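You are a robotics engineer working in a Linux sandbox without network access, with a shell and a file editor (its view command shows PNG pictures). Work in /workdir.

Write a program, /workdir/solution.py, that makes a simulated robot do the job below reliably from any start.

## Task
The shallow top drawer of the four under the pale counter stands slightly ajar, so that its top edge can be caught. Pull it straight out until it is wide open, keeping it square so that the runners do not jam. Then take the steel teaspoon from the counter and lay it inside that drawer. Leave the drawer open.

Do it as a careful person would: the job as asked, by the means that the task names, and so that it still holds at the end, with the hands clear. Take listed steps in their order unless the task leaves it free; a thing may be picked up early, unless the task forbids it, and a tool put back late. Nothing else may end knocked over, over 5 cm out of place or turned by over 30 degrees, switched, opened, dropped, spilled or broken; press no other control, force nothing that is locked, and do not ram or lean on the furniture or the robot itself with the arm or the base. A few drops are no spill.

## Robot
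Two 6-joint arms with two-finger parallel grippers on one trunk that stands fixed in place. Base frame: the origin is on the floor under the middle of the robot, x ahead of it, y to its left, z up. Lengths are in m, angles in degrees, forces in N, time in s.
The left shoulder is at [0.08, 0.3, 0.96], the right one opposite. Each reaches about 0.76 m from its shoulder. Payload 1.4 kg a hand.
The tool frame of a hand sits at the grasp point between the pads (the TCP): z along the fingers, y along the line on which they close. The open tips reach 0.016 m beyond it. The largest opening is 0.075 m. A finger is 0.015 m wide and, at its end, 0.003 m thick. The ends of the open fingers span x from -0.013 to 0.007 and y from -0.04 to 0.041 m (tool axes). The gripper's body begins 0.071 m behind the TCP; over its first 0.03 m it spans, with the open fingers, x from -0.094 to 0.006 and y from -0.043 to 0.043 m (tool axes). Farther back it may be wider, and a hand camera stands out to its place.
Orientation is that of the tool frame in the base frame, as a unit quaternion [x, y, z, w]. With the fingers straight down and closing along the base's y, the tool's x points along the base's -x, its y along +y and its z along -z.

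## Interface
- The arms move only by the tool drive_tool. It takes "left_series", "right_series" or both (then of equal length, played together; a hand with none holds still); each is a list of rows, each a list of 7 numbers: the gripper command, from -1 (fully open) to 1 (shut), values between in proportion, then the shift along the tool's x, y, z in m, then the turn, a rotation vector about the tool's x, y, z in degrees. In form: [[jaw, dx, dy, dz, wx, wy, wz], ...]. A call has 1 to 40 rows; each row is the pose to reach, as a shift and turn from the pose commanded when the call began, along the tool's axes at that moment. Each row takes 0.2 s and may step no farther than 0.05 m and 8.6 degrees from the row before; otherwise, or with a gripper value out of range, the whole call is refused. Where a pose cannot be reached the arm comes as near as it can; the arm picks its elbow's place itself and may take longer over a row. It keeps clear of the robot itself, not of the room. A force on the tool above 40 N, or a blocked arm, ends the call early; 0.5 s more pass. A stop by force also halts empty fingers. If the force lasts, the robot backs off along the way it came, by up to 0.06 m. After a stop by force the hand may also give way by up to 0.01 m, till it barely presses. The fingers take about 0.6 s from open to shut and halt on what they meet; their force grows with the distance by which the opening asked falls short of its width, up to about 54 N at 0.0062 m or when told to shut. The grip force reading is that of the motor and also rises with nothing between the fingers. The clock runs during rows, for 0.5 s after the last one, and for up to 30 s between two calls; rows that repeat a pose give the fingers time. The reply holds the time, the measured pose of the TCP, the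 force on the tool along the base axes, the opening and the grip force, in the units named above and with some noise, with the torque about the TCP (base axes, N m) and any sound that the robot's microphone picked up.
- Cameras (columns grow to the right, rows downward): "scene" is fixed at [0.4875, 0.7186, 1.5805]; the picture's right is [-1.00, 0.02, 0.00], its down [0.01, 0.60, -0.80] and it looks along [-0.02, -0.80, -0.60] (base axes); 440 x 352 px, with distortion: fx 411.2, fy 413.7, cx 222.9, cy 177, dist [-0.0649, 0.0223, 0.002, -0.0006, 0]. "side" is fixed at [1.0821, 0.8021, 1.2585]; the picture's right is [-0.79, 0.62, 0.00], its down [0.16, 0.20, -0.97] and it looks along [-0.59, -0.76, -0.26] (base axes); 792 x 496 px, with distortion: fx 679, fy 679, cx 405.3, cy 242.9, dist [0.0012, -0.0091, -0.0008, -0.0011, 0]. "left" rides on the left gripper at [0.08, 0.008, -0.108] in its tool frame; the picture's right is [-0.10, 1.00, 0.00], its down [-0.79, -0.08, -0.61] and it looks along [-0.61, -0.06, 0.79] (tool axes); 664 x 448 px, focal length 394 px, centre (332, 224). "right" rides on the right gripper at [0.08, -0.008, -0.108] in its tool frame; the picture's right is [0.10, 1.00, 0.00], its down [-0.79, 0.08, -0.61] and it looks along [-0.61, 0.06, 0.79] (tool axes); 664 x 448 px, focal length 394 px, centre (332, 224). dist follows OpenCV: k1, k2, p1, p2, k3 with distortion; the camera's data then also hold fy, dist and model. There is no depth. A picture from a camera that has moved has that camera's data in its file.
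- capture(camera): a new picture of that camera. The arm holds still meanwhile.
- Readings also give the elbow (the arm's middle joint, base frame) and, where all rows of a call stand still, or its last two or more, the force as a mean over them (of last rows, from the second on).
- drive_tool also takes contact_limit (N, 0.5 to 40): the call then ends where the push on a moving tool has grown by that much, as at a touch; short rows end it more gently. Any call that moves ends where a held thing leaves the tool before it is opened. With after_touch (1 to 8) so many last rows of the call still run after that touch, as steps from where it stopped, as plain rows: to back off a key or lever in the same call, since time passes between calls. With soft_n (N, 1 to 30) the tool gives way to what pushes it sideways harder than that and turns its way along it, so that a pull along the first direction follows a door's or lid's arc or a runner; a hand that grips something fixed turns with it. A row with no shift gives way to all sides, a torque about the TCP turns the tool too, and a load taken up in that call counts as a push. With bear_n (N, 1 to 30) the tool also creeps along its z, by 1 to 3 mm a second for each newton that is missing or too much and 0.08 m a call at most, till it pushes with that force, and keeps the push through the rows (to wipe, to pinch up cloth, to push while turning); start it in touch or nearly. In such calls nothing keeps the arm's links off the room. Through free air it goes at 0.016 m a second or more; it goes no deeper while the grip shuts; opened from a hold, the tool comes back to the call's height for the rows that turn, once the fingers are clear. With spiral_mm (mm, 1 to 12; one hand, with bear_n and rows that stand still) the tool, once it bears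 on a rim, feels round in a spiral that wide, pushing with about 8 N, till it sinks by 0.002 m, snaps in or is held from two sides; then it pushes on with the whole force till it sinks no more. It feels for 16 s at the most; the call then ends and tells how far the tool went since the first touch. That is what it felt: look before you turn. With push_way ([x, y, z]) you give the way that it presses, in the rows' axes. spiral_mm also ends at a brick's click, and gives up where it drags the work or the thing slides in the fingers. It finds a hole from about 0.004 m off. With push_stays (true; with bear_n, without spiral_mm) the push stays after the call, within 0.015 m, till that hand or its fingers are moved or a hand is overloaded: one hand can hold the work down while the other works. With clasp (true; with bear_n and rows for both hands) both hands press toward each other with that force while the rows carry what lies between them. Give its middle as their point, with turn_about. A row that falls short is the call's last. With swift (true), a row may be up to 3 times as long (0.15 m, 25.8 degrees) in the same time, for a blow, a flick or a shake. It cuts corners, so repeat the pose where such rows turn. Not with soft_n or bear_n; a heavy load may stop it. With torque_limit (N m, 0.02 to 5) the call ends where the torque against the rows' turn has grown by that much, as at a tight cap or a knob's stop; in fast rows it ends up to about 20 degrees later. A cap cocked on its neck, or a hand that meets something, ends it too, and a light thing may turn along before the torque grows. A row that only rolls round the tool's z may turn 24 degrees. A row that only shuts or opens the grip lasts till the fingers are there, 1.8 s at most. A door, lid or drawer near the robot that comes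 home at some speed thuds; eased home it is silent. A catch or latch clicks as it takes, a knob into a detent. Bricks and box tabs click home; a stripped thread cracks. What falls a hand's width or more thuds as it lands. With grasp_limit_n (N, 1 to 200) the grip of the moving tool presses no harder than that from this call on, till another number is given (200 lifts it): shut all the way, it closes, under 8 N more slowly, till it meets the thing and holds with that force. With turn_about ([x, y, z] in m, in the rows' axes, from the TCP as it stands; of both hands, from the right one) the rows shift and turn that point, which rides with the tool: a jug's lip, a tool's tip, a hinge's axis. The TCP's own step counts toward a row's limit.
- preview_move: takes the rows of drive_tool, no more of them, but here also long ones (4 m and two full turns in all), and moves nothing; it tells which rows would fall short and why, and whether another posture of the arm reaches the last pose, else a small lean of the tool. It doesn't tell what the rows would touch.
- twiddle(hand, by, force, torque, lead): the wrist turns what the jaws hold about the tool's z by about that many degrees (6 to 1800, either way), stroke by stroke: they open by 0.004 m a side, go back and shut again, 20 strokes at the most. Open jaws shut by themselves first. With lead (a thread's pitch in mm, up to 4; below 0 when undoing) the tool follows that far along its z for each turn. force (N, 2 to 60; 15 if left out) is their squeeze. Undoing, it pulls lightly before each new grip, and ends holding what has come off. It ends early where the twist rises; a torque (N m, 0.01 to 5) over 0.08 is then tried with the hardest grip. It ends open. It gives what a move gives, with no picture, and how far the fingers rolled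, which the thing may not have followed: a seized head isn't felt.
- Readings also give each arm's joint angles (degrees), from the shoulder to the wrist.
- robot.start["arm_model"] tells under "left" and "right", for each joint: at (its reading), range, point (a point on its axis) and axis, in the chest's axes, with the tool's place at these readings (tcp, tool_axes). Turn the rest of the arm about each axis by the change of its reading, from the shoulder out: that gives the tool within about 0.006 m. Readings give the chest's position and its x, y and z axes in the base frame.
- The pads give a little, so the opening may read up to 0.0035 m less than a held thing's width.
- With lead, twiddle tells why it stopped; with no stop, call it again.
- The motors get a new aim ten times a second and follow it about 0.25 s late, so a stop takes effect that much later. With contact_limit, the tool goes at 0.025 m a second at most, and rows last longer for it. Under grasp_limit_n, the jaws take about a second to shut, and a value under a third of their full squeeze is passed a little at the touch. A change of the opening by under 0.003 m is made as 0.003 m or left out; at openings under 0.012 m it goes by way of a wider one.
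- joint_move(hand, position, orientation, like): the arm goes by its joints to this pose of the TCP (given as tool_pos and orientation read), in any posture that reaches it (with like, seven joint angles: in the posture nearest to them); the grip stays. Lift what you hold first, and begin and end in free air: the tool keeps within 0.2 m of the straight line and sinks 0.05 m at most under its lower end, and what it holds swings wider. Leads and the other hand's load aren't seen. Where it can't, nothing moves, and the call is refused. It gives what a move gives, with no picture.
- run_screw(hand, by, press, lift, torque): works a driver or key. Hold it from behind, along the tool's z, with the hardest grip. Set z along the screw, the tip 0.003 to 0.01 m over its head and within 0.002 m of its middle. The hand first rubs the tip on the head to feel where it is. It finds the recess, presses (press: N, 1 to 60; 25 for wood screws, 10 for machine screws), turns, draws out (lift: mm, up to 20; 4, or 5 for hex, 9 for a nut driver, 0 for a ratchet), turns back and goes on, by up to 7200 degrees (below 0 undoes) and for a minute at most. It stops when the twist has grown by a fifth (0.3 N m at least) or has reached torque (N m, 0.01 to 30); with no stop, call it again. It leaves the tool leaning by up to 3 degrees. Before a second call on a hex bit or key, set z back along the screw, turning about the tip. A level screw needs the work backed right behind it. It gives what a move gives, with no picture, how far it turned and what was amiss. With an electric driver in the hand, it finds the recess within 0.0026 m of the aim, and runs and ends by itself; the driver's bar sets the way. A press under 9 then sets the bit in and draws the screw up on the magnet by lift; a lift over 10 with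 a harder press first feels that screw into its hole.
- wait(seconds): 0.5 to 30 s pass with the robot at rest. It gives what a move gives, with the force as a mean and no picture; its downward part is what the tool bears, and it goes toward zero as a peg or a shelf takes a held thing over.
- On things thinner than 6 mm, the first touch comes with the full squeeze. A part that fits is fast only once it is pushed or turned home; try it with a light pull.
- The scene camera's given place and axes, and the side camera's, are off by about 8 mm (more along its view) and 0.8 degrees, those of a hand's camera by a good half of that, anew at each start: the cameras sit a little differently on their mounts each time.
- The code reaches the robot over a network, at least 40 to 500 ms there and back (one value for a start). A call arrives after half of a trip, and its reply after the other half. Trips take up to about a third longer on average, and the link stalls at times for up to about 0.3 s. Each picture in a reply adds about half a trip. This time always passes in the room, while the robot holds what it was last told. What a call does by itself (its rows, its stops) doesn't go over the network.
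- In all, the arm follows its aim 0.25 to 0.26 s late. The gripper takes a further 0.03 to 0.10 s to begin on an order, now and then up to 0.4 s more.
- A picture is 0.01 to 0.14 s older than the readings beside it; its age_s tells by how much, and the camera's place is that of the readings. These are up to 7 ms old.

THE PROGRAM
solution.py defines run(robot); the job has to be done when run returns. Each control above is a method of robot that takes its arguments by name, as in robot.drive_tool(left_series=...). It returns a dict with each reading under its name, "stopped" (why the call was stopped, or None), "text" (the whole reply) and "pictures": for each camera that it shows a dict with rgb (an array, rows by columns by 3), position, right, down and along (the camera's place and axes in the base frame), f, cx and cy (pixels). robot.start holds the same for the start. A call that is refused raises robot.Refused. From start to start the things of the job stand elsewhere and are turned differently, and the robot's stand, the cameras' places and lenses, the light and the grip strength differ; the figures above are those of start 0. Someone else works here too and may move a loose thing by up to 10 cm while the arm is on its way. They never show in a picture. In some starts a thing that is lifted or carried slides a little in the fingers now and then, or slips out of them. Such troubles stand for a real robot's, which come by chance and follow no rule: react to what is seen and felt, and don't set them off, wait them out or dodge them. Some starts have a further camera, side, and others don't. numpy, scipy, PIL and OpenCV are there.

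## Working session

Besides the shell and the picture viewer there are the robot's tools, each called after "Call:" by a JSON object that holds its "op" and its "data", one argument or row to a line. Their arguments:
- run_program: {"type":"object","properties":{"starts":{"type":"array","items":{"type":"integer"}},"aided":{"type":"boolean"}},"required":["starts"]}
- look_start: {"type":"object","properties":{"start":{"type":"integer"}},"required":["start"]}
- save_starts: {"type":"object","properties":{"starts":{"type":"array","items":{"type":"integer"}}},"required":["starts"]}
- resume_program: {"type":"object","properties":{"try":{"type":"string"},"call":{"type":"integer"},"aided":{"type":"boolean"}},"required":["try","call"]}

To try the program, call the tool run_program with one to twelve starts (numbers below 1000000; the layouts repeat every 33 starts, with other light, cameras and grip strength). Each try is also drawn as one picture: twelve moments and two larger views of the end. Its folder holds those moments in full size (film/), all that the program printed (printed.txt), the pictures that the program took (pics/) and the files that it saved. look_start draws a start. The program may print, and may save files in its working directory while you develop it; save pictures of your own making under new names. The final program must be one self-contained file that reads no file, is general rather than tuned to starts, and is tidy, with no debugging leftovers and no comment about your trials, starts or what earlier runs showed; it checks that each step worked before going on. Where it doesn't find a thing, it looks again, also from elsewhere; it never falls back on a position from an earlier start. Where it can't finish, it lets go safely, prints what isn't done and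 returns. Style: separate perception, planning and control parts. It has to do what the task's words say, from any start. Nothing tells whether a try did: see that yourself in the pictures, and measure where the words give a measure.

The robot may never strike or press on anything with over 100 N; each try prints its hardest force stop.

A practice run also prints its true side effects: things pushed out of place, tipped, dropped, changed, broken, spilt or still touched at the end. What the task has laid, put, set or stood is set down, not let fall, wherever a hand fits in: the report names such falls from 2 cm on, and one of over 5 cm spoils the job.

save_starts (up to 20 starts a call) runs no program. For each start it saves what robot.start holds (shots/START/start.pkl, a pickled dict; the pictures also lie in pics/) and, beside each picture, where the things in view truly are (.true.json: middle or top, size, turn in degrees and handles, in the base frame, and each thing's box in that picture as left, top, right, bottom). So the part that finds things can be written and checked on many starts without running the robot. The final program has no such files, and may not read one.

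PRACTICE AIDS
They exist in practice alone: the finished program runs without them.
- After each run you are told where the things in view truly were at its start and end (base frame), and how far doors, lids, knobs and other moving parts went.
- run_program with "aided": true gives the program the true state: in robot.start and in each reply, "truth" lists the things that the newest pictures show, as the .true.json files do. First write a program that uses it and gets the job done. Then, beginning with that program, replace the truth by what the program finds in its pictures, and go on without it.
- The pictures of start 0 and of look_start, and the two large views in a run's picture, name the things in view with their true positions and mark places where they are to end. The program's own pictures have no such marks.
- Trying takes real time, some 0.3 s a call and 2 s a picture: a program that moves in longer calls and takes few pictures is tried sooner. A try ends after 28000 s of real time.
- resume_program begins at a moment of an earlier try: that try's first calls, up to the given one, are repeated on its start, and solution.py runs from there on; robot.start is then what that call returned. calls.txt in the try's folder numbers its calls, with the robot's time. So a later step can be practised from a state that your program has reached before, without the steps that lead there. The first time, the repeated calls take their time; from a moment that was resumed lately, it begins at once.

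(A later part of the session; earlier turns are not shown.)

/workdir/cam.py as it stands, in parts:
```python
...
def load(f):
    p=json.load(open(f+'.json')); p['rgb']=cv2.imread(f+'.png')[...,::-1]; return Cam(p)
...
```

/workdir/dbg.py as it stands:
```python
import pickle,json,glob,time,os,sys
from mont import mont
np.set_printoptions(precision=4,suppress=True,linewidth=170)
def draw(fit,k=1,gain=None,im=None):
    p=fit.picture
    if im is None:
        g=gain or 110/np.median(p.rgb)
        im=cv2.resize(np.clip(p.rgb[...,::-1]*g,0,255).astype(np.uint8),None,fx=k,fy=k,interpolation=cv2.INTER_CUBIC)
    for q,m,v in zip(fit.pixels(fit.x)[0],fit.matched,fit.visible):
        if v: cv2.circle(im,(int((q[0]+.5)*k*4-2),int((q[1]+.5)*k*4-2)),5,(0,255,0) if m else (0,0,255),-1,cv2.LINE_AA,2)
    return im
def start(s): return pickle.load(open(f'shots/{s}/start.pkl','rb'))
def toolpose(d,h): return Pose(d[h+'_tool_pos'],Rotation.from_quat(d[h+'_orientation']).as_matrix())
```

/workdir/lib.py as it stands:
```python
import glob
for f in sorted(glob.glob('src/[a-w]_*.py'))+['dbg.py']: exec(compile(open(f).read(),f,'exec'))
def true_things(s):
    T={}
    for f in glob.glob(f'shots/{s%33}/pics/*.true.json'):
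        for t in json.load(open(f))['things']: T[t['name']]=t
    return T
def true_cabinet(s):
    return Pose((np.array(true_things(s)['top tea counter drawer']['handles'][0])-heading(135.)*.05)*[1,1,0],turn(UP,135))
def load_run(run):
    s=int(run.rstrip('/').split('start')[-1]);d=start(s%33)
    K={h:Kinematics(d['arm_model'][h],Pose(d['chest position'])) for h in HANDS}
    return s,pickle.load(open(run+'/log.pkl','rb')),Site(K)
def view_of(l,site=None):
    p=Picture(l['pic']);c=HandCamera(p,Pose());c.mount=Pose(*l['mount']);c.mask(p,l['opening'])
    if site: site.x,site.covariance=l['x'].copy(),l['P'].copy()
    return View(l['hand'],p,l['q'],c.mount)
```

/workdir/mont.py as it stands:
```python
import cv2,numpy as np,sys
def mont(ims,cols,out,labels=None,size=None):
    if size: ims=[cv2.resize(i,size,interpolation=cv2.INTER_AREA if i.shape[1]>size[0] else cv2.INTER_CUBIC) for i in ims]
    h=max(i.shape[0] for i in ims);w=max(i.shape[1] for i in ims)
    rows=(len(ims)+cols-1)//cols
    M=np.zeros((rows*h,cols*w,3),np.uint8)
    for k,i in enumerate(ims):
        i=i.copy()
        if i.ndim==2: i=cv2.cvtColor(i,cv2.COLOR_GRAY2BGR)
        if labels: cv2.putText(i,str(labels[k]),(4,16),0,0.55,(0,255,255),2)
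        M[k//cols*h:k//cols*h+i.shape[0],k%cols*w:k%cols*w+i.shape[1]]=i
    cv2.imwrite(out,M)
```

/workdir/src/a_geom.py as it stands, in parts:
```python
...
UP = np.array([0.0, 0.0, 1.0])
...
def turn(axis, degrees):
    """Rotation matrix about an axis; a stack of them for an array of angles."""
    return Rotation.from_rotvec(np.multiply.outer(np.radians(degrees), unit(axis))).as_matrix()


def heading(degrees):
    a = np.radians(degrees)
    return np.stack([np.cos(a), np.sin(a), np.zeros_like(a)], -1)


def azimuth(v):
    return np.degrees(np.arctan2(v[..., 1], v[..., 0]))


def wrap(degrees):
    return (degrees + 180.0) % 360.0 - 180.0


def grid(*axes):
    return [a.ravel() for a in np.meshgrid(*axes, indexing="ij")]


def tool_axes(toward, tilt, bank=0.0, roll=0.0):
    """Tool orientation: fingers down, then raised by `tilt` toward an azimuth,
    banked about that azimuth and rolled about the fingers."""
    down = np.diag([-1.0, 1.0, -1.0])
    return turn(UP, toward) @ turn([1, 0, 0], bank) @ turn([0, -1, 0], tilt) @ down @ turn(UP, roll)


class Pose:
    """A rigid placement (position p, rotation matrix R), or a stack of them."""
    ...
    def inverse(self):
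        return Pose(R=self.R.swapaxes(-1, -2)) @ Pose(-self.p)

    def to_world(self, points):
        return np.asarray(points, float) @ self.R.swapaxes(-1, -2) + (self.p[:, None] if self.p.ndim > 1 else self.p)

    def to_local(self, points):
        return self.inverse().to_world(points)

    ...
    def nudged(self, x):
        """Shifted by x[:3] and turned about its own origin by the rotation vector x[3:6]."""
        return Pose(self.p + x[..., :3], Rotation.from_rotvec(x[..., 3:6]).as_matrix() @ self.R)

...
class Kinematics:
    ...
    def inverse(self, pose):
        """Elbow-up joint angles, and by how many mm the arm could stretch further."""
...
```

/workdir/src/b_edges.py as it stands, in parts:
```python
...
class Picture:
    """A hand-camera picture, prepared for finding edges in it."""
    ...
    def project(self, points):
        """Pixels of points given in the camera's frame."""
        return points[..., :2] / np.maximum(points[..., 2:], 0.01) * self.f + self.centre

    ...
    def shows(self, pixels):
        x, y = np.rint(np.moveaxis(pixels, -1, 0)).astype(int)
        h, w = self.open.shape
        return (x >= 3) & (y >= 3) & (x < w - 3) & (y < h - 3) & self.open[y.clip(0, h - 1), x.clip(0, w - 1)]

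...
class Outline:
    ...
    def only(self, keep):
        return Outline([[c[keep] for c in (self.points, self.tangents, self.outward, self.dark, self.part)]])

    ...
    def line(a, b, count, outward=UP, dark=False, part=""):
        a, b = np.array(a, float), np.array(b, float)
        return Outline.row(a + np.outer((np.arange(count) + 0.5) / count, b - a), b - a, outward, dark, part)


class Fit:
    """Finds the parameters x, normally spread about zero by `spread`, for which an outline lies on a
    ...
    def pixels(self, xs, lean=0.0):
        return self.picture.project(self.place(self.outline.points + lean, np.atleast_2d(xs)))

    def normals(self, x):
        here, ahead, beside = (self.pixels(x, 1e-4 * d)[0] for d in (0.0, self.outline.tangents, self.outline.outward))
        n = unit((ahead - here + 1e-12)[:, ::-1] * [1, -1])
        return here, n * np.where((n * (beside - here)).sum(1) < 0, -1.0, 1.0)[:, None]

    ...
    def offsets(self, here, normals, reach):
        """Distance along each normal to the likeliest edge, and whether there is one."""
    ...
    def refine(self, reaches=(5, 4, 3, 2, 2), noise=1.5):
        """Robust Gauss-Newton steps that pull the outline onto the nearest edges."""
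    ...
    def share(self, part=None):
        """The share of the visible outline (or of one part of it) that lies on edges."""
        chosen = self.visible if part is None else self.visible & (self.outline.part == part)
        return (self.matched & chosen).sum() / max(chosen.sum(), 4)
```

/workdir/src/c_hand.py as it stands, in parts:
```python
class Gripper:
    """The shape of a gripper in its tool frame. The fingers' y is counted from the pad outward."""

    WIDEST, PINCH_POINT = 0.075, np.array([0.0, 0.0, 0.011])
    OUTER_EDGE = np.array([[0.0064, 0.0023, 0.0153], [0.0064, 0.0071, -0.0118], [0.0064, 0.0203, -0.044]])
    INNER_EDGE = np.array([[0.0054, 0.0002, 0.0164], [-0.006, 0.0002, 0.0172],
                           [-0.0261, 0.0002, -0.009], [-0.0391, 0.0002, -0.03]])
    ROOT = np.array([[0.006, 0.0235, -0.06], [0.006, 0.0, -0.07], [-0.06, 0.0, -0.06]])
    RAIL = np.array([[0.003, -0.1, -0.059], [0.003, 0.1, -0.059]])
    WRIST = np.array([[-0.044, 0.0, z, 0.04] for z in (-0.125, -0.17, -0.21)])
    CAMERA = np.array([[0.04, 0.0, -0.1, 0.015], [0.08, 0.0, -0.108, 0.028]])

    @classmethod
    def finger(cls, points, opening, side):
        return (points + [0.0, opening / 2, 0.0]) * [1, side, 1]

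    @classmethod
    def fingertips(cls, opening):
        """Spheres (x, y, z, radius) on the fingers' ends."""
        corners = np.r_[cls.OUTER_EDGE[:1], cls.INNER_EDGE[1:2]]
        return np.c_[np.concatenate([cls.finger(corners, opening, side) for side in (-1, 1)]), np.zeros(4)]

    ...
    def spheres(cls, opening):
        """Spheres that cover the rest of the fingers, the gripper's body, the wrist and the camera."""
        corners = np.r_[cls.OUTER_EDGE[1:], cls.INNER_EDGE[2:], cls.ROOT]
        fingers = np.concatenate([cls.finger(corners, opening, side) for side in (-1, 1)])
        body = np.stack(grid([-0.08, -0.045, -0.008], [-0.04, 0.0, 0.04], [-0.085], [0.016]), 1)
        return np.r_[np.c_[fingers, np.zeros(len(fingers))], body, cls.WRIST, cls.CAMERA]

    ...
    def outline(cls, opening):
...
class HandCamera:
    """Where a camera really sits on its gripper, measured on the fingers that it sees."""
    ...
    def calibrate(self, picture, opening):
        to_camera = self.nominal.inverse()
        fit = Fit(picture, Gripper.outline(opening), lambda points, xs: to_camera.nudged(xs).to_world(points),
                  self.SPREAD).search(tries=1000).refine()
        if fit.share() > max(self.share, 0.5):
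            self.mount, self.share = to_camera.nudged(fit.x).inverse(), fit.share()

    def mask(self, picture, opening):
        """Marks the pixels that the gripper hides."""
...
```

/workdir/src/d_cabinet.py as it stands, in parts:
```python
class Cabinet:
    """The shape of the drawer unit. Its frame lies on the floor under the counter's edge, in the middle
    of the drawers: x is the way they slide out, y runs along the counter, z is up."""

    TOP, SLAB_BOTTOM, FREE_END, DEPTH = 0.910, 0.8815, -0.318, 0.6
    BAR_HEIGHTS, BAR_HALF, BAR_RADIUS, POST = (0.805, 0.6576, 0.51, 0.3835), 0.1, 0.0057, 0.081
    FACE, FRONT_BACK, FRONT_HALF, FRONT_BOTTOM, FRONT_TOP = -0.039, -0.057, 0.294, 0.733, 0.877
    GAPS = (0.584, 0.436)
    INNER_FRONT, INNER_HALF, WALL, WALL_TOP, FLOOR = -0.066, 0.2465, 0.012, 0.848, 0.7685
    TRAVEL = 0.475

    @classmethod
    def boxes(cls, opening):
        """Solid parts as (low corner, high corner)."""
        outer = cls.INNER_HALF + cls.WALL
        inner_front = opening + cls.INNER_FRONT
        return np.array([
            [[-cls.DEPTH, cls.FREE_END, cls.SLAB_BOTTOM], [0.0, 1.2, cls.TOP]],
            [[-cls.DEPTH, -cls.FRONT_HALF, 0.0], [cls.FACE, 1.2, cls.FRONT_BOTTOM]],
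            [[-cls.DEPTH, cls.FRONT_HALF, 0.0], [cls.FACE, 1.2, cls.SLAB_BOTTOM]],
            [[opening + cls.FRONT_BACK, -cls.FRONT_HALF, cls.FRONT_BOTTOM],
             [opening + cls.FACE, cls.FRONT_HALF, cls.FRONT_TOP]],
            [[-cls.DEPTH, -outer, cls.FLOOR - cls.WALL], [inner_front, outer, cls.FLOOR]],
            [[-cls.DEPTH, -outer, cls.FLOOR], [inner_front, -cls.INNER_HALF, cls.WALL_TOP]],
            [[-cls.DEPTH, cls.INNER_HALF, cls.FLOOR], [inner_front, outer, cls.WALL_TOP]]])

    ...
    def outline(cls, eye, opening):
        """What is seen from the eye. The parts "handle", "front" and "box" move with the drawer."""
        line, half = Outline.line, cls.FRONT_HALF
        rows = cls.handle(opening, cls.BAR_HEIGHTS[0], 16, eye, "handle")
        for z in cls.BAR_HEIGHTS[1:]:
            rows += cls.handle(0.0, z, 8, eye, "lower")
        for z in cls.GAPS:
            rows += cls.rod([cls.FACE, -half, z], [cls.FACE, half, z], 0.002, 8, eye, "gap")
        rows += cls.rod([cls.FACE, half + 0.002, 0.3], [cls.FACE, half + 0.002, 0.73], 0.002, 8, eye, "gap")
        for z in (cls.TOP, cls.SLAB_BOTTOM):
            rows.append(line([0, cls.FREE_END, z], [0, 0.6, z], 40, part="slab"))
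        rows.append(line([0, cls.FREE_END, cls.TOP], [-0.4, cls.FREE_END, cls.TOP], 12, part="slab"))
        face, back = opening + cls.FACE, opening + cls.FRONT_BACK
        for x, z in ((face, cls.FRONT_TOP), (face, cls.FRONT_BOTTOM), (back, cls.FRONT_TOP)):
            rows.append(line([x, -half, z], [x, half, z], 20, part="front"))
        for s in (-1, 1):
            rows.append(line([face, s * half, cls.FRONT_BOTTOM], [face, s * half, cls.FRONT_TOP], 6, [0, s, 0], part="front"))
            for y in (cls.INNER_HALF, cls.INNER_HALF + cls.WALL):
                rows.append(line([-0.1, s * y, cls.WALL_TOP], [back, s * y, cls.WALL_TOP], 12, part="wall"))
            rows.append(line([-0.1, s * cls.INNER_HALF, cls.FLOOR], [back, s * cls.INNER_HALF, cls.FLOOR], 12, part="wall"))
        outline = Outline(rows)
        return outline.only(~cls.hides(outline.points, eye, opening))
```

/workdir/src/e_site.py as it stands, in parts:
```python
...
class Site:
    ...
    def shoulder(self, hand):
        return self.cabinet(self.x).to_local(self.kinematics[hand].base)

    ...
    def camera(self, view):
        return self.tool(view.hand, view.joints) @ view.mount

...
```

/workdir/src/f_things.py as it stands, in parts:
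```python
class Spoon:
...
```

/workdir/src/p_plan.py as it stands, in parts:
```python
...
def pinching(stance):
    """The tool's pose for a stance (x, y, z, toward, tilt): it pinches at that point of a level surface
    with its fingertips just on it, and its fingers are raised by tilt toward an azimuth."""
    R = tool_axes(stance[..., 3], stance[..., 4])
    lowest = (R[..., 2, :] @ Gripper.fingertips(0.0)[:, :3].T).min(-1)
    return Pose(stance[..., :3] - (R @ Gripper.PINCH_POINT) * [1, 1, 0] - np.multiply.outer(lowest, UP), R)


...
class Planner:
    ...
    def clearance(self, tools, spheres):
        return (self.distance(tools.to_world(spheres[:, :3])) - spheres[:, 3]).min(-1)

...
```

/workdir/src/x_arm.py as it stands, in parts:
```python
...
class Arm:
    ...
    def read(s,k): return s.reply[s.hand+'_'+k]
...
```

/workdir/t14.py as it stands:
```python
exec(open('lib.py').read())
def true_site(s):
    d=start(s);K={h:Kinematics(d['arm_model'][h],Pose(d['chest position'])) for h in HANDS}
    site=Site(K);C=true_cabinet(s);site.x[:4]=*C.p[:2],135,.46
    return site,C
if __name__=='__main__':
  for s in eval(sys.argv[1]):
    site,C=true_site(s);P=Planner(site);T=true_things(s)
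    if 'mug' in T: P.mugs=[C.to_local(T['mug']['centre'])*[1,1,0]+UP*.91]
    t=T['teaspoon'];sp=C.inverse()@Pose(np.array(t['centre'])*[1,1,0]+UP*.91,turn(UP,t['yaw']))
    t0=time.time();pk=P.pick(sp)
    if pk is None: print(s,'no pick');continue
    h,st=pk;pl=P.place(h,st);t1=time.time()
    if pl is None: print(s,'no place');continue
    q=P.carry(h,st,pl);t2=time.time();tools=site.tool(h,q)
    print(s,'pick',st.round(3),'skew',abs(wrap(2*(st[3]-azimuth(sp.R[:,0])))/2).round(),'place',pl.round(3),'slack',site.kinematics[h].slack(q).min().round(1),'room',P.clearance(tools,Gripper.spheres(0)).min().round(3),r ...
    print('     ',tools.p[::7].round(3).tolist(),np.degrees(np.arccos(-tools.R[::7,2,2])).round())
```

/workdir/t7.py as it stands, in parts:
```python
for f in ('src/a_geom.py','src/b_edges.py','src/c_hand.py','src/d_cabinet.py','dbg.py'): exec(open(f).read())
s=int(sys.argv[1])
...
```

```bash
cd /workdir; cat > t15.py <<'E'
exec(open('t14.py').read().split("if __name__")[0])
for s in range(33):
    site,C=true_site(s);T=true_things(s)
    t=T['teaspoon'];sp=C.inverse()@Pose(np.array(t['centre'])*[1,1,0]+UP*.91,turn(UP,t['yaw']))
    sh=site.shoulder('right');d=sp.p-sh
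    print(s,'Rbase',sh.round(3),'Lbase',site.shoulder('left').round(3),'spoon',sp.p[:2].round(3),azimuth(sp.R[:,0]).round(),'r',np.linalg.norm(d[:2]).round(3),'az',azimuth(d).round(),'skew',(abs(wrap(2*(azimuth(d)-azimuth(sp.R[:,0]))))/2).round(),'rL',np.linalg.norm((sp.p-site.shoulder('left'))[:2]).round(3),'mug',C.to_local(T['mug']['centre']).round(2)[:2] if 'mug' in T else None, 'side' in start(s)['pictures'])
E
python t15.py; python - <<'E'
import json
print(json.dumps(json.load(open('/workdir/shots/24/pics/000_scene.true.json')),indent=0)[:3500].replace('\n',' '))
E
```

```text
0 Rbase [0.316 0.658 0.919] Lbase [0.74  0.233 0.919] spoon [-0.061  0.234] 139.0 r 0.567 az -132.0 skew 89.0 rL 0.801 mug [-0.21  0.18] True
1 Rbase [0.266 0.658 0.919] Lbase [0.691 0.233 0.919] spoon [-0.041  0.16 ] 70.0 r 0.585 az -122.0 skew 12.0 rL 0.735 mug None True
2 Rbase [0.266 0.657 0.919] Lbase [0.691 0.233 0.919] spoon [-0.023  0.272] -75.0 r 0.482 az -127.0 skew 52.0 rL 0.715 mug [-0.16  0.21] True
3 Rbase [0.266 0.657 0.919] Lbase [0.691 0.233 0.919] spoon [-0.029  0.293] 88.0 r 0.469 az -129.0 skew 37.0 rL 0.722 mug [-0.16  0.21] True
4 Rbase [0.266 0.658 0.919] Lbase [0.691 0.233 0.919] spoon [-0.068  0.264] -164.0 r 0.517 az -130.0 skew 34.0 rL 0.759 mug [-0.16  0.15] True
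5 Rbase [0.266 0.658 0.919] Lbase [0.69  0.233 0.919] spoon [-0.02   0.114] -85.0 r 0.615 az -118.0 skew 33.0 rL 0.72 mug None True
6 Rbase [0.317 0.607 0.919] Lbase [0.741 0.183 0.919] spoon [-0.048  0.074] 0.0 r 0.646 az -124.0 skew 56.0 rL 0.796 mug [-0.21  0.11] True
7 Rbase [0.316 0.657 0.919] Lbase [0.74  0.233 0.919] spoon [-0.041  0.166] -114.0 r 0.607 az -126.0 skew 12.0 rL 0.784 mug [-0.21  0.09] True
8 Rbase [0.216 0.708 0.919] Lbase [0.641 0.284 0.919] spoon [-0.099  0.421] -158.0 r 0.427 az -138.0 skew 20.0 rL 0.752 mug [-0.21  0.27] True
9 Rbase [0.266 0.707 0.919] Lbase [0.691 0.283 0.919] spoon [-0.062  0.146] 65.0 r 0.65 az -120.0 skew 5.0 rL 0.765 mug None True
10 Rbase [0.316 0.658 0.919] Lbase [0.74  0.233 0.919] spoon [-0.086  0.296] 55.0 r 0.541 az -138.0 skew 13.0 rL 0.828 mug [-0.16  0.12] True
11 Rbase [0.316 0.658 0.919] Lbase [0.74  0.233 0.919] spoon [-0.063  0.355] -138.0 r 0.485 az -141.0 skew 3.0 rL 0.812 mug [-0.16  0.13] True
12 Rbase [0.216 0.607 0.919] Lbase [0.64  0.183 0.919] spoon [-0.094  0.245] -95.0 r 0.477 az -131.0 skew 36.0 rL 0.737 mug [-0.27  0.21] True
13 Rbase [0.266 0.608 0.919] Lbase [0.691 0.184 0.919] spoon [-0.052  0.272] 87.0 r 0.463 az -133.0 skew 40.0 rL 0.748 mug [-0.16  0.09] True
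14 Rbase [0.217 0.658 0.919] Lbase [0.641 0.233 0.919] spoon [-0.099  0.175] -1.0 r 0.577 az -123.0 skew 58.0 rL 0.743 mug None True
15 Rbase [0.317 0.607 0.919] Lbase [0.741 0.183 0.919] spoon [-0.101  0.366] -98.0 r 0.482 az -150.0 skew 52.0 rL 0.861 mug [-0.16  0.11] True
16 Rbase [0.266 0.608 0.919] Lbase [0.691 0.184 0.919] spoon [-0.057  0.148] 156.0 r 0.563 az -125.0 skew 79.0 rL 0.748 mug None True
17 Rbase [0.266 0.658 0.919] Lbase [0.691 0.233 0.919] spoon [-0.061  0.177] -93.0 r 0.581 az -124.0 skew 31.0 rL 0.754 mug None True
18 Rbase [0.217 0.658 0.919] Lbase [0.641 0.233 0.919] spoon [-0.033  0.117] -108.0 r 0.595 az -115.0 skew 7.0 rL 0.685 mug [-0.21  0.14] True
19 Rbase [0.216 0.708 0.919] Lbase [0.64  0.284 0.919] spoon [-0.065  0.217] 80.0 r 0.566 az -120.0 skew 20.0 rL 0.709 mug None True
20 Rbase [0.266 0.658 0.919] Lbase [0.691 0.233 0.919] spoon [-0.062  0.483] -104.0 r 0.372 az -152.0 skew 48.0 rL 0.793 mug [-0.16  0.24] True
21 Rbase [0.266 0.707 0.919] Lbase [0.691 0.283 0.919] spoon [-0.067  0.139] 119.0 r 0.658 az -120.0 skew 59.0 rL 0.771 mug None True
22 Rbase [0.317 0.607 0.919] Lbase [0.741 0.183 0.919] spoon [-0.016  0.279] 95.0 r 0.468 az -135.0 skew 50.0 rL 0.763 mug [-0.16  0.22] True
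23 Rbase [0.216 0.607 0.919] Lbase [0.641 0.183 0.919] spoon [-0.053  0.193] -175.0 r 0.494 az -123.0 skew 52.0 rL 0.693 mug [-0.21  0.13] True
24 Rbase [0.266 0.758 0.919] Lbase [0.691 0.334 0.919] spoon [-0.062  0.45 ] 91.0 r 0.45 az -137.0 skew 48.0 rL 0.762 mug [-0.21  0.3 ] True
25 Rbase [0.316 0.658 0.919] Lbase [0.74  0.233 0.919] spoon [-0.067  0.251] 177.0 r 0.558 az -133.0 skew 50.0 rL 0.807 mug [-0.21  0.11] True
26 Rbase [0.266 0.658 0.919] Lbase [0.691 0.233 0.919] spoon [-0.03   0.168] -116.0 r 0.573 az -121.0 skew 5.0 rL 0.723 mug None True
27 Rbase [0.266 0.658 0.919] Lbase [0.691 0.233 0.919] spoon [-0.158  0.298] 66.0 r 0.556 az -140.0 skew 26.0 rL 0.851 mug None True
28 Rbase [0.266 0.658 0.919] Lbase [0.69  0.233 0.919] spoon [-0.087  0.454] 59.0 r 0.408 az -150.0 skew 29.0 rL 0.808 mug [-0.16  0.18] True
29 Rbase [0.266 0.658 0.919] Lbase [0.691 0.233 0.919] spoon [-0.112  0.446] 165.0 r 0.433 az -151.0 skew 44.0 rL 0.83 mug [-0.16  0.15] True
30 Rbase [0.317 0.708 0.919] Lbase [0.741 0.284 0.919] spoon [-0.05   0.477] 42.0 r 0.433 az -148.0 skew 10.0 rL 0.814 mug [-0.16  0.2 ] True
31 Rbase [0.316 0.708 0.919] Lbase [0.741 0.284 0.919] spoon [-0.038  0.227] 79.0 r 0.598 az -126.0 skew 25.0 rL 0.781 mug [-0.21  0.16] True
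32 Rbase [0.316 0.658 0.919] Lbase [0.74  0.233 0.919] spoon [-0.019  0.281] -86.0 r 0.504 az -132.0 skew 46.0 rL 0.76 mug [-0.1   0.06] True
{ "time_s": 0.0, "things": [ { "name": "top tea counter drawer", "centre": [ 0.922, -0.09, 0.787 ], "handles": [ [ 0.749, 0.083, 0.805 ] ], "moves": "slides", "axis": [ -0.71, 0.71, 0.0 ], "now": 0.05, "shut_open": [ 0.0, 0.475 ], "box": [ 42, 180, 172, 360 ] }, { "name": "teaspoon", "centre": [ 0.51, -0.315, 0.917 ], "size": [ 0.14, 0.029, 0.014 ], "yaw": -134.0, "tilt": 0, "foot_top_z": [ 0.91, 0.924 ], "handles": [ [ 0.523, -0.301, 0.917 ] ], "box": [ 157, 123, 177, 150 ] }, { "name": "kitchen timer", "centre": [ 0.396, -0.495, 0.927 ], "size": [ 0.062, 0.062, 0.034 ], "yaw": -135.0, "tilt": 0, "foot_top_z": [ 0.91, 0.944 ], "box": [ 171, 96, 185, 107 ] }, { "name": "dial", "centre": [ 0.396, -0.495, 0.958 ], "moves": "turns", "axis": [ 0.0, 0.0, -1.0 ], "pivot": [ 0.396, -0.495, 0.949 ], "now": 0.0, "shut_open": [ 0.0, 355.0 ], "box": [ 170, 86, 184, 100 ] }, { "name": "electric cooking pot heat dial", "centre": [ 0.631, -0.504, 0.962 ], "handles": [ [ 0.632, -0.505, 0.962 ] ], "moves": "turns", "axis": [ -0.71, 0.71, 0.0 ], "pivot": [ 0.639, -0.511, 0.962 ], "now": 210.0, "shut_open": [ 210.0, 0.0 ], "box": [ 111, 99, 121, 110 ] }, { "name": "left tea counter cupboard door", "centre": [ 0.455, -0.348, 0.515 ], "handles": [ [ 0.301, -0.436, 0.756 ] ], "moves": "turns", "axis": [ 0.0, 0.0, -1.0 ], "pivot": [ 0.603, -0.187, 0.514 ], "now": 0.0, "shut_open": [ 0.0, 94.0 ], "box": [ 161, 125, 212, 290 ] }, { "name": "mug", "centre": [ 0.719, -0.314, 0.957 ], "size": [ 0.116, 0.078, 0.095 ], "yaw": -115.0, "tilt": 0, "foot_top_z": [ 0.91, 1.005 ], "handles": [ [ 0.696, -0.362, 0.965 ] ], "box": [ 84, 126, 116, 166 ] } ] }
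```

```bash
cd /workdir; cat > t16.py <<'E'
exec(open('t14.py').read().split("if __name__")[0])
for s in (24,30,31,8,0):
    site,C=true_site(s);P=Planner(site);hand='right'
    front = site.opening + Cabinet.INNER_FRONT
    x, y, aside, tilt = grid(np.arange(0.06, front, 0.03), np.arange(0, 0.22, 0.01),np.arange(-60.0, 61.0, 10.0), np.arange(10.0, 61.0, 2.5))
    points = np.c_[x, y, np.full(len(x), Cabinet.FLOOR)]
    toward = azimuth(points - site.shoulder(hand)) + aside
    st = np.c_[points, toward, tilt]
    ends = np.abs(heading(toward)) * (Spoon.LENGTH / 2 + 0.005)
    margin = np.min([x - ends[:, 0], front - x - ends[:, 0], Cabinet.INNER_HALF - np.abs(y) - ends[:, 1]], 0)
    slack=P.slack(hand,pinching(st));room=P.clearance(pinching(st),Gripper.spheres(.03))
    m=np.min([slack/1000*2,room,margin],0);o=np.argsort(-m)[:4]
    for i in o: print(s,st[i].round(3),aside[i],slack[i].round(1),room[i].round(3),margin[i].round(3))
print(site.kinematics['right'].range)
E
python t16.py
```

```text
24 [   0.09     0.16     0.768 -156.428   45.   ] -50.0 0.6 0.002 0.021
24 [   0.18     0.12     0.768 -137.704   45.   ] -40.0 0.6 0.004 0.076
24 [   0.21     0.11     0.768 -134.966   47.5  ] -40.0 1.3 0.001 0.083
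24 [   0.21     0.1      0.768 -124.891   47.5  ] -30.0 7.9 0.001 0.085
30 [   0.21     0.15     0.768 -160.831   35.   ] -60.0 13.0 0.022 0.072
30 [   0.18     0.16     0.768 -164.013   32.5  ] -60.0 11.6 0.022 0.066
30 [   0.21     0.13     0.768 -150.464   35.   ] -50.0 10.9 0.022 0.08
30 [   0.18     0.15     0.768 -163.772   37.5  ] -60.0 11.2 0.021 0.076
31 [   0.21     0.15     0.768 -160.8     35.   ] -60.0 13.0 0.022 0.072
31 [   0.18     0.16     0.768 -163.982   32.5  ] -60.0 11.6 0.022 0.066
31 [   0.21     0.13     0.768 -150.435   35.   ] -50.0 10.9 0.022 0.079
31 [   0.21     0.15     0.768 -160.8     37.5  ] -60.0 17.5 0.021 0.072
8 [   0.12     0.15     0.768 -159.788   35.   ] -60.0 14.9 0.022 0.05
8 [  0.27    0.14    0.768 -24.592  37.5  ] 60.0 15.2 0.021 0.056
8 [   0.15     0.14     0.768 -156.653   37.5  ] -60.0 13.9 0.021 0.077
8 [  0.3     0.12    0.768 -31.891  37.5  ] 50.0 11.3 0.021 0.03
0 [   0.24     0.15     0.768 -158.51    10.   ] -60.0 16.4 0.027 0.069
0 [   0.18     0.16     0.768 -165.282   10.   ] -60.0 13.9 0.027 0.067
0 [   0.21     0.16     0.768 -162.021   10.   ] -60.0 20.9 0.027 0.063
0 [   0.24     0.16     0.768 -158.678   10.   ] -60.0 24.2 0.027 0.059
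[[-148.  173.]
 [ -88.  118.]
 [   2.  175.]
 [ -88.   88.]
 [   2.  178.]
 [-118.  118.]]
```

```bash
cd /workdir; ls runs/006_start7 runs/006_start7/film runs/006_start7/pics; ls shots/24/pics
```

```text
runs/006_start7:
calls.txt
film
film.png
log.pkl
pics
printed.txt
solution.py

runs/006_start7/film:
00_0s.png
01_6s.png
02_18s.png
03_25s.png
04_37s.png
05_44s.png
06_57s.png
07_65s.png
08_75s.png
09_80s.png
10_91s.png
11_91s.png

runs/006_start7/pics:
000_left.json
000_left.png
000_right.json
000_right.png
000_scene.json
000_scene.png
000_side.json
000_side.png
005_left.json
005_left.png
008_left.json
008_left.png
012_left.json
012_left.png
014_left.json
014_left.png
018_right.json
018_right.png
021_right.json
021_right.png
026_left.json
026_left.png
030_left.json
030_left.png
038_left.json
038_left.png
042_right.json
042_right.png
044_right.json
044_right.png
047_right.json
047_right.png
049_scene.json
049_scene.png
050_right.json
050_right.png
052_right.json
052_right.png
054_scene.json
054_scene.png
055_right.json
055_right.png
058_right.json
058_right.png
061_right.json
061_right.png
063_right.json
063_right.png
064_side.json
064_side.png
067_right.json
067_right.png
000_left.json
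000_left.png
000_left.true.json
000_right.json
000_right.png
000_right.true.json
000_scene.json
000_scene.png
000_scene.true.json
000_side.json
000_side.png
000_side.true.json
```

```bash
cd /workdir; cat > t16.py <<'E'
exec(open('t14.py').read().split("if __name__")[0])
def pinching(stance):
    R = tool_axes(stance[..., 3], stance[..., 4], stance[...,5])
    lowest = (R[..., 2, :] @ Gripper.fingertips(0.012)[:, :3].T).min(-1)
    return Pose(stance[..., :3] - (R @ Gripper.PINCH_POINT) * [1, 1, 0] - np.multiply.outer(lowest, UP), R)
for s in (24,30):
  for b in (0,15,-15,30,-30,45,-45):
    site,C=true_site(s);P=Planner(site);hand='right'
    front = site.opening + Cabinet.INNER_FRONT
    x, y, aside, tilt = grid(np.arange(0.06, front, 0.03), np.arange(0.05, 0.22, 0.01),np.arange(-90.0, 91.0, 10.0), np.arange(10.0, 61.0, 5))
    points = np.c_[x, y, np.full(len(x), Cabinet.FLOOR)]
    toward = azimuth(points - site.shoulder(hand)) + aside
    st = np.c_[points, toward, tilt,np.full(len(x),b)]
    ends = np.abs(heading(toward)) * (Spoon.LENGTH / 2 + 0.005)
    margin = np.min([x - ends[:, 0], front - x - ends[:, 0], Cabinet.INNER_HALF - np.abs(y) - ends[:, 1]], 0)
    slack=P.slack(hand,pinching(st));room=P.clearance(pinching(st),Gripper.spheres(.03))
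    m=np.min([slack/1000*2,room,margin],0);o=np.argsort(-m)[:2]
    for i in o: print(s,st[i].round(3),aside[i],slack[i].round(1),room[i].round(3),margin[i].round(3))
E
python t16.py; python - <<'E'
import cv2
from mont import *
a=cv2.imread('/workdir/runs/006_start7/pics/064_side.png');b=cv2.imread('/workdir/runs/006_start7/pics/054_scene.png')
print(a.shape,b.shape)
mont([a,b],2,'/workdir/v/a.png')
E
```

```text
24 [   0.09     0.16     0.768 -156.428   45.       0.   ] -50.0 0.6 0.002 0.021
24 [   0.18     0.12     0.768 -137.704   45.       0.   ] -40.0 0.6 0.004 0.076
24 [   0.15     0.14     0.768 -160.659   35.      15.   ] -60.0 9.5 0.018 0.079
24 [   0.21     0.13     0.768 -155.124   40.      15.   ] -60.0 15.6 0.016 0.085
24 [  0.3     0.11    0.768 -37.023  40.    -15.   ] 50.0 10.9 0.016 0.034
24 [  0.3     0.14    0.768 -16.879  40.    -15.   ] 70.0 8.7 0.016 0.022
24 [   0.24     0.12     0.768 -182.361   10.      30.   ] -90.0 22.4 0.016 0.079
24 [   0.27     0.11     0.768 -169.673   10.      30.   ] -80.0 10.1 0.016 0.05
24 [  0.27    0.12    0.768 -19.668  10.    -30.   ] 70.0 13.0 0.016 0.053
24 [  0.18    0.12    0.768  -7.704  10.    -30.   ] 90.0 17.1 0.016 0.106
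24 [   0.24     0.08     0.768 -152.222   10.      45.   ] -60.0 7.0 0.009 0.088
24 [   0.21     0.07     0.768 -174.679   10.      45.   ] -80.0 20.8 0.009 0.109
24 [  0.15    0.1     0.768 -20.024  10.    -45.   ] 80.0 33.6 0.009 0.08
24 [  0.15    0.11    0.768 -10.176  10.    -45.   ] 90.0 25.0 0.009 0.076
30 [   0.21     0.15     0.768 -160.831   35.       0.   ] -60.0 13.0 0.022 0.072
30 [   0.21     0.13     0.768 -150.464   35.       0.   ] -50.0 10.9 0.022 0.08
30 [   0.24     0.14     0.768 -157.695   10.      15.   ] -60.0 13.6 0.022 0.078
30 [   0.24     0.14     0.768 -177.695   10.      15.   ] -80.0 22.4 0.022 0.079
30 [  0.27    0.13    0.768 -14.623  10.    -15.   ] 80.0 15.8 0.022 0.051
30 [  0.27    0.13    0.768  -4.623  10.    -15.   ] 90.0 17.0 0.022 0.049
30 [   0.21     0.1      0.768 -159.959   10.      30.   ] -60.0 22.7 0.016 0.114
30 [   0.24     0.1      0.768 -157.194   10.      30.   ] -60.0 27.1 0.016 0.085
30 [  0.24    0.1     0.768  -7.194  10.    -30.   ] 90.0 25.2 0.016 0.08
30 [  0.24    0.1     0.768 -27.194  10.    -30.   ] 70.0 38.2 0.016 0.087
30 [   0.21     0.1      0.768 -169.959   10.      45.   ] -70.0 42.5 0.009 0.11
30 [   0.21     0.1      0.768 -189.959   10.      45.   ] -90.0 25.1 0.009 0.11
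30 [  0.21    0.05    0.768  -9.215  10.    -45.   ] 90.0 25.0 0.009 0.11
30 [  0.12    0.08    0.768 -27.398  10.    -45.   ] 80.0 33.7 0.009 0.053
(496, 792, 3) (352, 440, 3)
```

View /workdir/v/a.png

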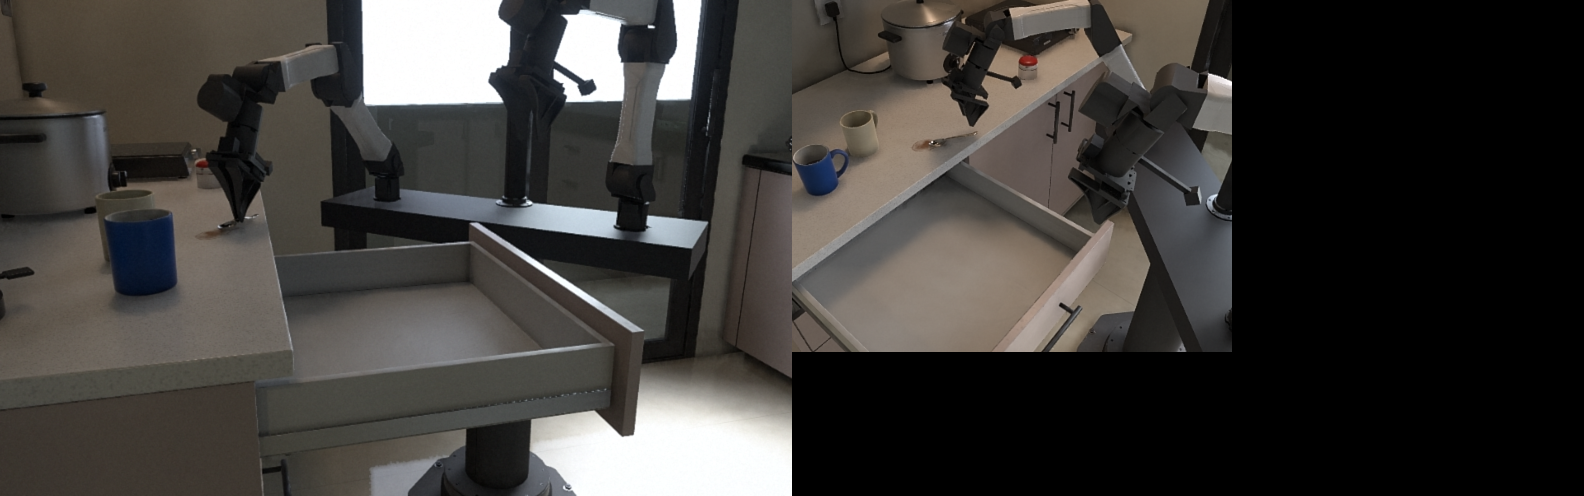

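```bash
cd /workdir; cat > t17.py <<'E'
exec(open('lib.py').read())
ims=[]
for s in (0,7,12,24):
  d=start(s);p=d['pictures']['side'];cam=Pose(p['position'],np.c_[p['right'],p['down'],p['along']])
  for h in ('left',):
    T=toolpose(d,h);S=np.r_[Gripper.spheres(.075),Gripper.fingertips(.075)]
    c=cam.to_local(T.to_world(S[:,:3]));px=c[:,:2]/c[:,2:]*p['f']+[p['cx'],p['cy']];r=S[:,3]/c[:,2]*p['f']
    m=px.mean(0).astype(int);k=3;x0,y0=max(m[0]-110,0),max(m[1]-130,0)
    im=cv2.resize(np.clip(p['rgb'][y0:y0+240,x0:x0+220,::-1]*2.,0,255).astype(np.uint8),None,fx=k,fy=k,interpolation=cv2.INTER_CUBIC)
    for q,rr in zip(px,r): cv2.circle(im,(int((q[0]-x0)*k),int((q[1]-y0)*k)),max(int(rr*k),2),(0,255,0),1)
    ims.append(im)
mont(ims[:3],3,'v/a.png')
E
python t17.py
```

```text
(no output)
```

View /workdir/v/a.png

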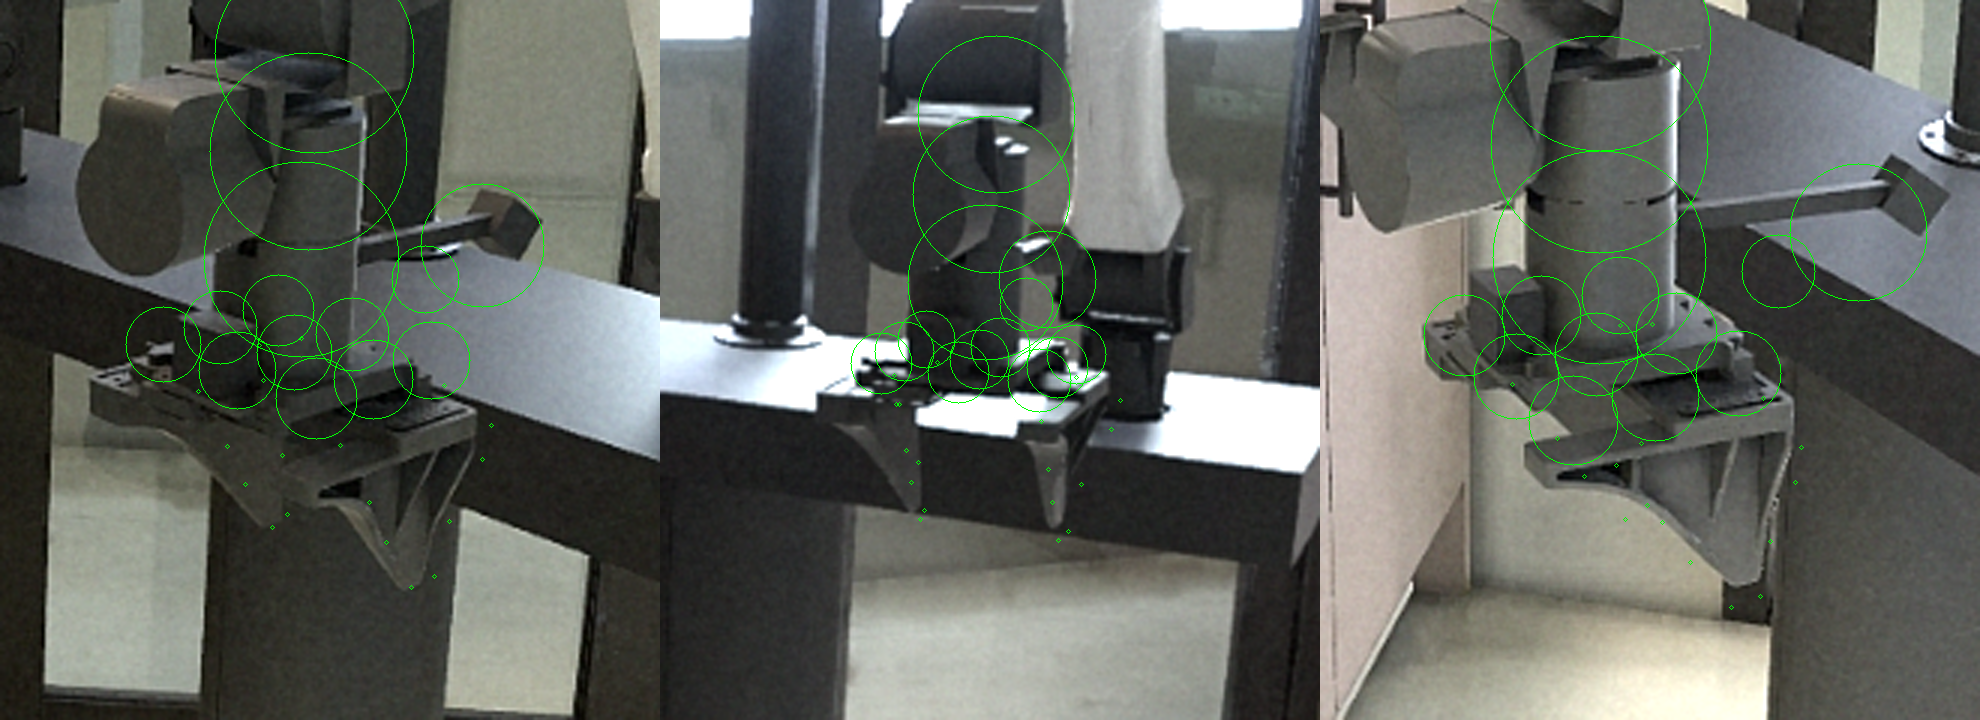

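```bash
cd /workdir; python - <<'E'
import re
p='src/c_hand.py';s=open(p).read()
s=s.replace("""    WRIST = np.array([[-0.044, 0.0, z, 0.04] for z in (-0.125, -0.17, -0.21)])
    CAMERA = np.array([[0.04, 0.0, -0.1, 0.015], [0.08, 0.0, -0.108, 0.028]])
""","""    WRIST = np.array([[-0.044, 0.0, z, 0.036] for z in (-0.125, -0.17, -0.21)] + [[-0.11, 0.0, -0.175, 0.042]])
    CAMERA = np.array([[0.04, 0.0, -0.122, 0.01], [0.0885, 0.0, -0.119, 0.017]])
    LENS = np.array([0.08, 0.0, -0.108])
""")
open(p,'w').write(s)
p='src/d_cabinet.py';s=open(p).read()
s=s.replace("TOP, SLAB_BOTTOM, FREE_END, DEPTH = 0.910, 0.8815, -0.318, 0.6","TOP, SLAB_BOTTOM, EDGE, FREE_END, DEPTH = 0.910, 0.8815, 0.003, -0.318, 0.6")
s=s.replace("[0.0, 1.2, cls.TOP]]","[cls.EDGE, 1.2, cls.TOP]]")
s=s.replace("line([0, cls.FREE_END, z], [0, 0.6, z], 40","line([cls.EDGE, cls.FREE_END, z], [cls.EDGE, 0.6, z], 40")
s=s.replace("line([0, cls.FREE_END, cls.TOP]","line([cls.EDGE, cls.FREE_END, cls.TOP]")
open(p,'w').write(s)
E
cat > t11.py <<'E'
exec(open('lib.py').read())
names=['SLAB_BOTTOM','EDGE','FREE_END','BAR_HALF','BAR_RADIUS','POST','FACE','FRONT_BACK','FRONT_HALF','FRONT_BOTTOM','FRONT_TOP','INNER_HALF','WALL','WALL_TOP','FLOOR']
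def getd(): return np.array([getattr(Cabinet,n) for n in names]+list(Cabinet.BAR_HEIGHTS[1:])+list(Cabinet.GAPS))
def setd(v):
    for n,a in zip(names,v): setattr(Cabinet,n,a)
    k=len(names);Cabinet.BAR_HEIGHTS=(.805,*v[k:k+3]);Cabinet.GAPS=tuple(v[k+3:])
V=[]
for s in (5,12,31) if len(sys.argv)<3 else ():
    L=pickle.load(open(f'runs/005_start{s}/log.pkl','rb'));E=pickle.load(open(f'err{s}.pkl','rb'))
    C=true_cabinet(s)
    cams={};op=.05
    for l,e in zip([l for l in L if l['tag'] not in('scene','side','r_grip','l_grip')],E):
        p=Picture(l['pic']);h=l['hand'];T=Pose(*l['tool'])
        if h not in cams: cams[h]=HandCamera(p,T); cams[h].calibrate(p,l['opening'])
        cams[h].mask(p,l['opening'])
        t=[t for t in l['truth'] if t['name']=='top tea counter drawer']
        if t: op=t[0]['now']
        if e[7]>.58: V.append([p,C.inverse()@T.nudged(e[5])@cams[h].mount,op,l['tag'],s])
for run in glob.glob(sys.argv[1]):
    s,L,site=load_run(run);op=.05
    for l in L[1:]:
        v=view_of(l,site)
        t=[t for t in l['truth'] if t['name']=='top tea counter drawer']
        if t: op=t[0]['now']
        if l['tag'] in('cal','pull','over','hover','laid') and site.x[2]!=0 and abs(op-site.opening)<.02: V.append([v.picture,site.camera(v),op,l['tag'],s])
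print(len(V))
hid=Cabinet.hides
for it in range(4):
    d0=getd();I=np.eye(len(d0))/.003**2;b=np.zeros(len(d0));sh=[]
    for v in V:
        p,cam,op=v[:3]
        f=Fit(p,Cabinet.outline(cam.p,op),lambda P,x:Pose().nudged(x).to_world(cam.to_local(P)),[.01]*3+[.03]*3).refine((5,4,3,2))
        cam=v[1]=cam@Pose().nudged(f.x).inverse();f.x[:]=0;sh.append(f.share())
        if f.share()<.55: continue
        Cabinet.hides=classmethod(lambda c,P,e,o:np.zeros(len(P),bool));full=Cabinet.outline(cam.p,op);keep=~hid(full.points,cam.p,op)
        f.outline=full.only(keep);here,n=f.normals(f.x);off,found=f.offsets(here,n,4);ok=found&p.shows(here)&(f.outline.part!='gap')
        Jp=((f.pixels(np.eye(6)*1e-5)-here)*n).sum(2).T*1e5
        Jd=[]
        for k in range(len(d0)):
            setd(d0+np.eye(len(d0))[k]*1e-4);Jd.append(((p.project(cam.to_local(Cabinet.outline(cam.p,op).points[keep]))-here)*n).sum(1)*1e4)
        setd(d0);Jd=np.array(Jd).T;Cabinet.hides=hid
        w=ok/(1+(off/1.5)**2)
        A=(Jp.T*w)@Jp+np.diag(np.array([.01]*3+[.03]*3)**-2.);B=(Jp.T*w)@Jd
        I+=(Jd.T*w)@Jd-B.T@np.linalg.solve(A,B);b+=Jd.T@(w*off)-B.T@np.linalg.solve(A,Jp.T@(w*off))
    I[-5:-2,-5:-2]+=np.eye(3)/.0005**2
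    setd(d0+np.linalg.solve(I,b));print(np.mean(sh),np.min(sh))
    print({n:round(float(a),4) for n,a in zip(names+['b1','b2','b3','g1','g2'],getd())})
print(np.sqrt(np.diag(np.linalg.inv(I)))*1e3);print([(v[3],round(a,2)) for v,a in zip(V,sh) if v[4]==7])
E
time python t11.py 'runs/006*'
```

```text
85
0.8545890667529569 0.4
{'SLAB_BOTTOM': 0.8816, 'EDGE': 0.0015, 'FREE_END': -0.3149, 'BAR_HALF': 0.0999, 'BAR_RADIUS': 0.0057, 'POST': 0.0807, 'FACE': -0.039, 'FRONT_BACK': -0.0572, 'FRONT_HALF': 0.2932, 'FRONT_BOTTOM': 0.7329, 'FRONT_TOP': 0.8771, 'INNER_HALF': 0.2456, 'WALL': 0.0118, 'WALL_TOP': 0.8481, 'FLOOR': 0.7689, 'b1': 0.6578, 'b2': 0.5105, 'b3': 0.3843, 'g1': 0.584, 'g2': 0.436}
0.8696174426942445 0.42857142857142855
{'SLAB_BOTTOM': 0.8815, 'EDGE': 0.0013, 'FREE_END': -0.314, 'BAR_HALF': 0.0998, 'BAR_RADIUS': 0.0056, 'POST': 0.0806, 'FACE': -0.0388, 'FRONT_BACK': -0.057, 'FRONT_HALF': 0.2925, 'FRONT_BOTTOM': 0.7331, 'FRONT_TOP': 0.8771, 'INNER_HALF': 0.2448, 'WALL': 0.0118, 'WALL_TOP': 0.8482, 'FLOOR': 0.7694, 'b1': 0.658, 'b2': 0.5109, 'b3': 0.385, 'g1': 0.584, 'g2': 0.436}
0.8735515427040613 0.4418604651162791
{'SLAB_BOTTOM': 0.8815, 'EDGE': 0.0014, 'FREE_END': -0.3137, 'BAR_HALF': 0.0998, 'BAR_RADIUS': 0.0056, 'POST': 0.0805, 'FACE': -0.0387, 'FRONT_BACK': -0.0568, 'FRONT_HALF': 0.2921, 'FRONT_BOTTOM': 0.7332, 'FRONT_TOP': 0.8771, 'INNER_HALF': 0.2445, 'WALL': 0.0118, 'WALL_TOP': 0.8482, 'FLOOR': 0.7696, 'b1': 0.6582, 'b2': 0.5112, 'b3': 0.3855, 'g1': 0.584, 'g2': 0.436}
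0.8768835081914532 0.46511627906976744
{'SLAB_BOTTOM': 0.8815, 'EDGE': 0.0014, 'FREE_END': -0.3136, 'BAR_HALF': 0.0997, 'BAR_RADIUS': 0.0056, 'POST': 0.0804, 'FACE': -0.0386, 'FRONT_BACK': -0.0568, 'FRONT_HALF': 0.2918, 'FRONT_BOTTOM': 0.7333, 'FRONT_TOP': 0.8771, 'INNER_HALF': 0.2444, 'WALL': 0.0117, 'WALL_TOP': 0.8483, 'FLOOR': 0.7697, 'b1': 0.6583, 'b2': 0.5114, 'b3': 0.3858, 'g1': 0.584, 'g2': 0.436}
[0.0539 0.1403 0.8671 0.0986 0.015  0.0775 0.0905 0.1584 0.24   0.1071 0.053  0.3109 0.2159 0.2252 0.33   0.1187 0.2202 0.317  3.     3.    ]
[('cal', np.float64(0.99)), ('cal', np.float64(0.98)), ('cal', np.float64(0.85)), ('cal', np.float64(0.83)), ('pull', np.float64(0.91)), ('pull', np.float64(0.92)), ('pull', np.float64(0.49)), ('over', np.float64(0.87)), ('over', np.float64(0.68)), ('hover', np.float64(0.81)), ('hover', np.float64(0.61)), ('hover', np.float64(0.47)), ('hover', np.float64(0.51))]
real	0m23.717s
user	0m20.535s
sys	0m1.314s
```

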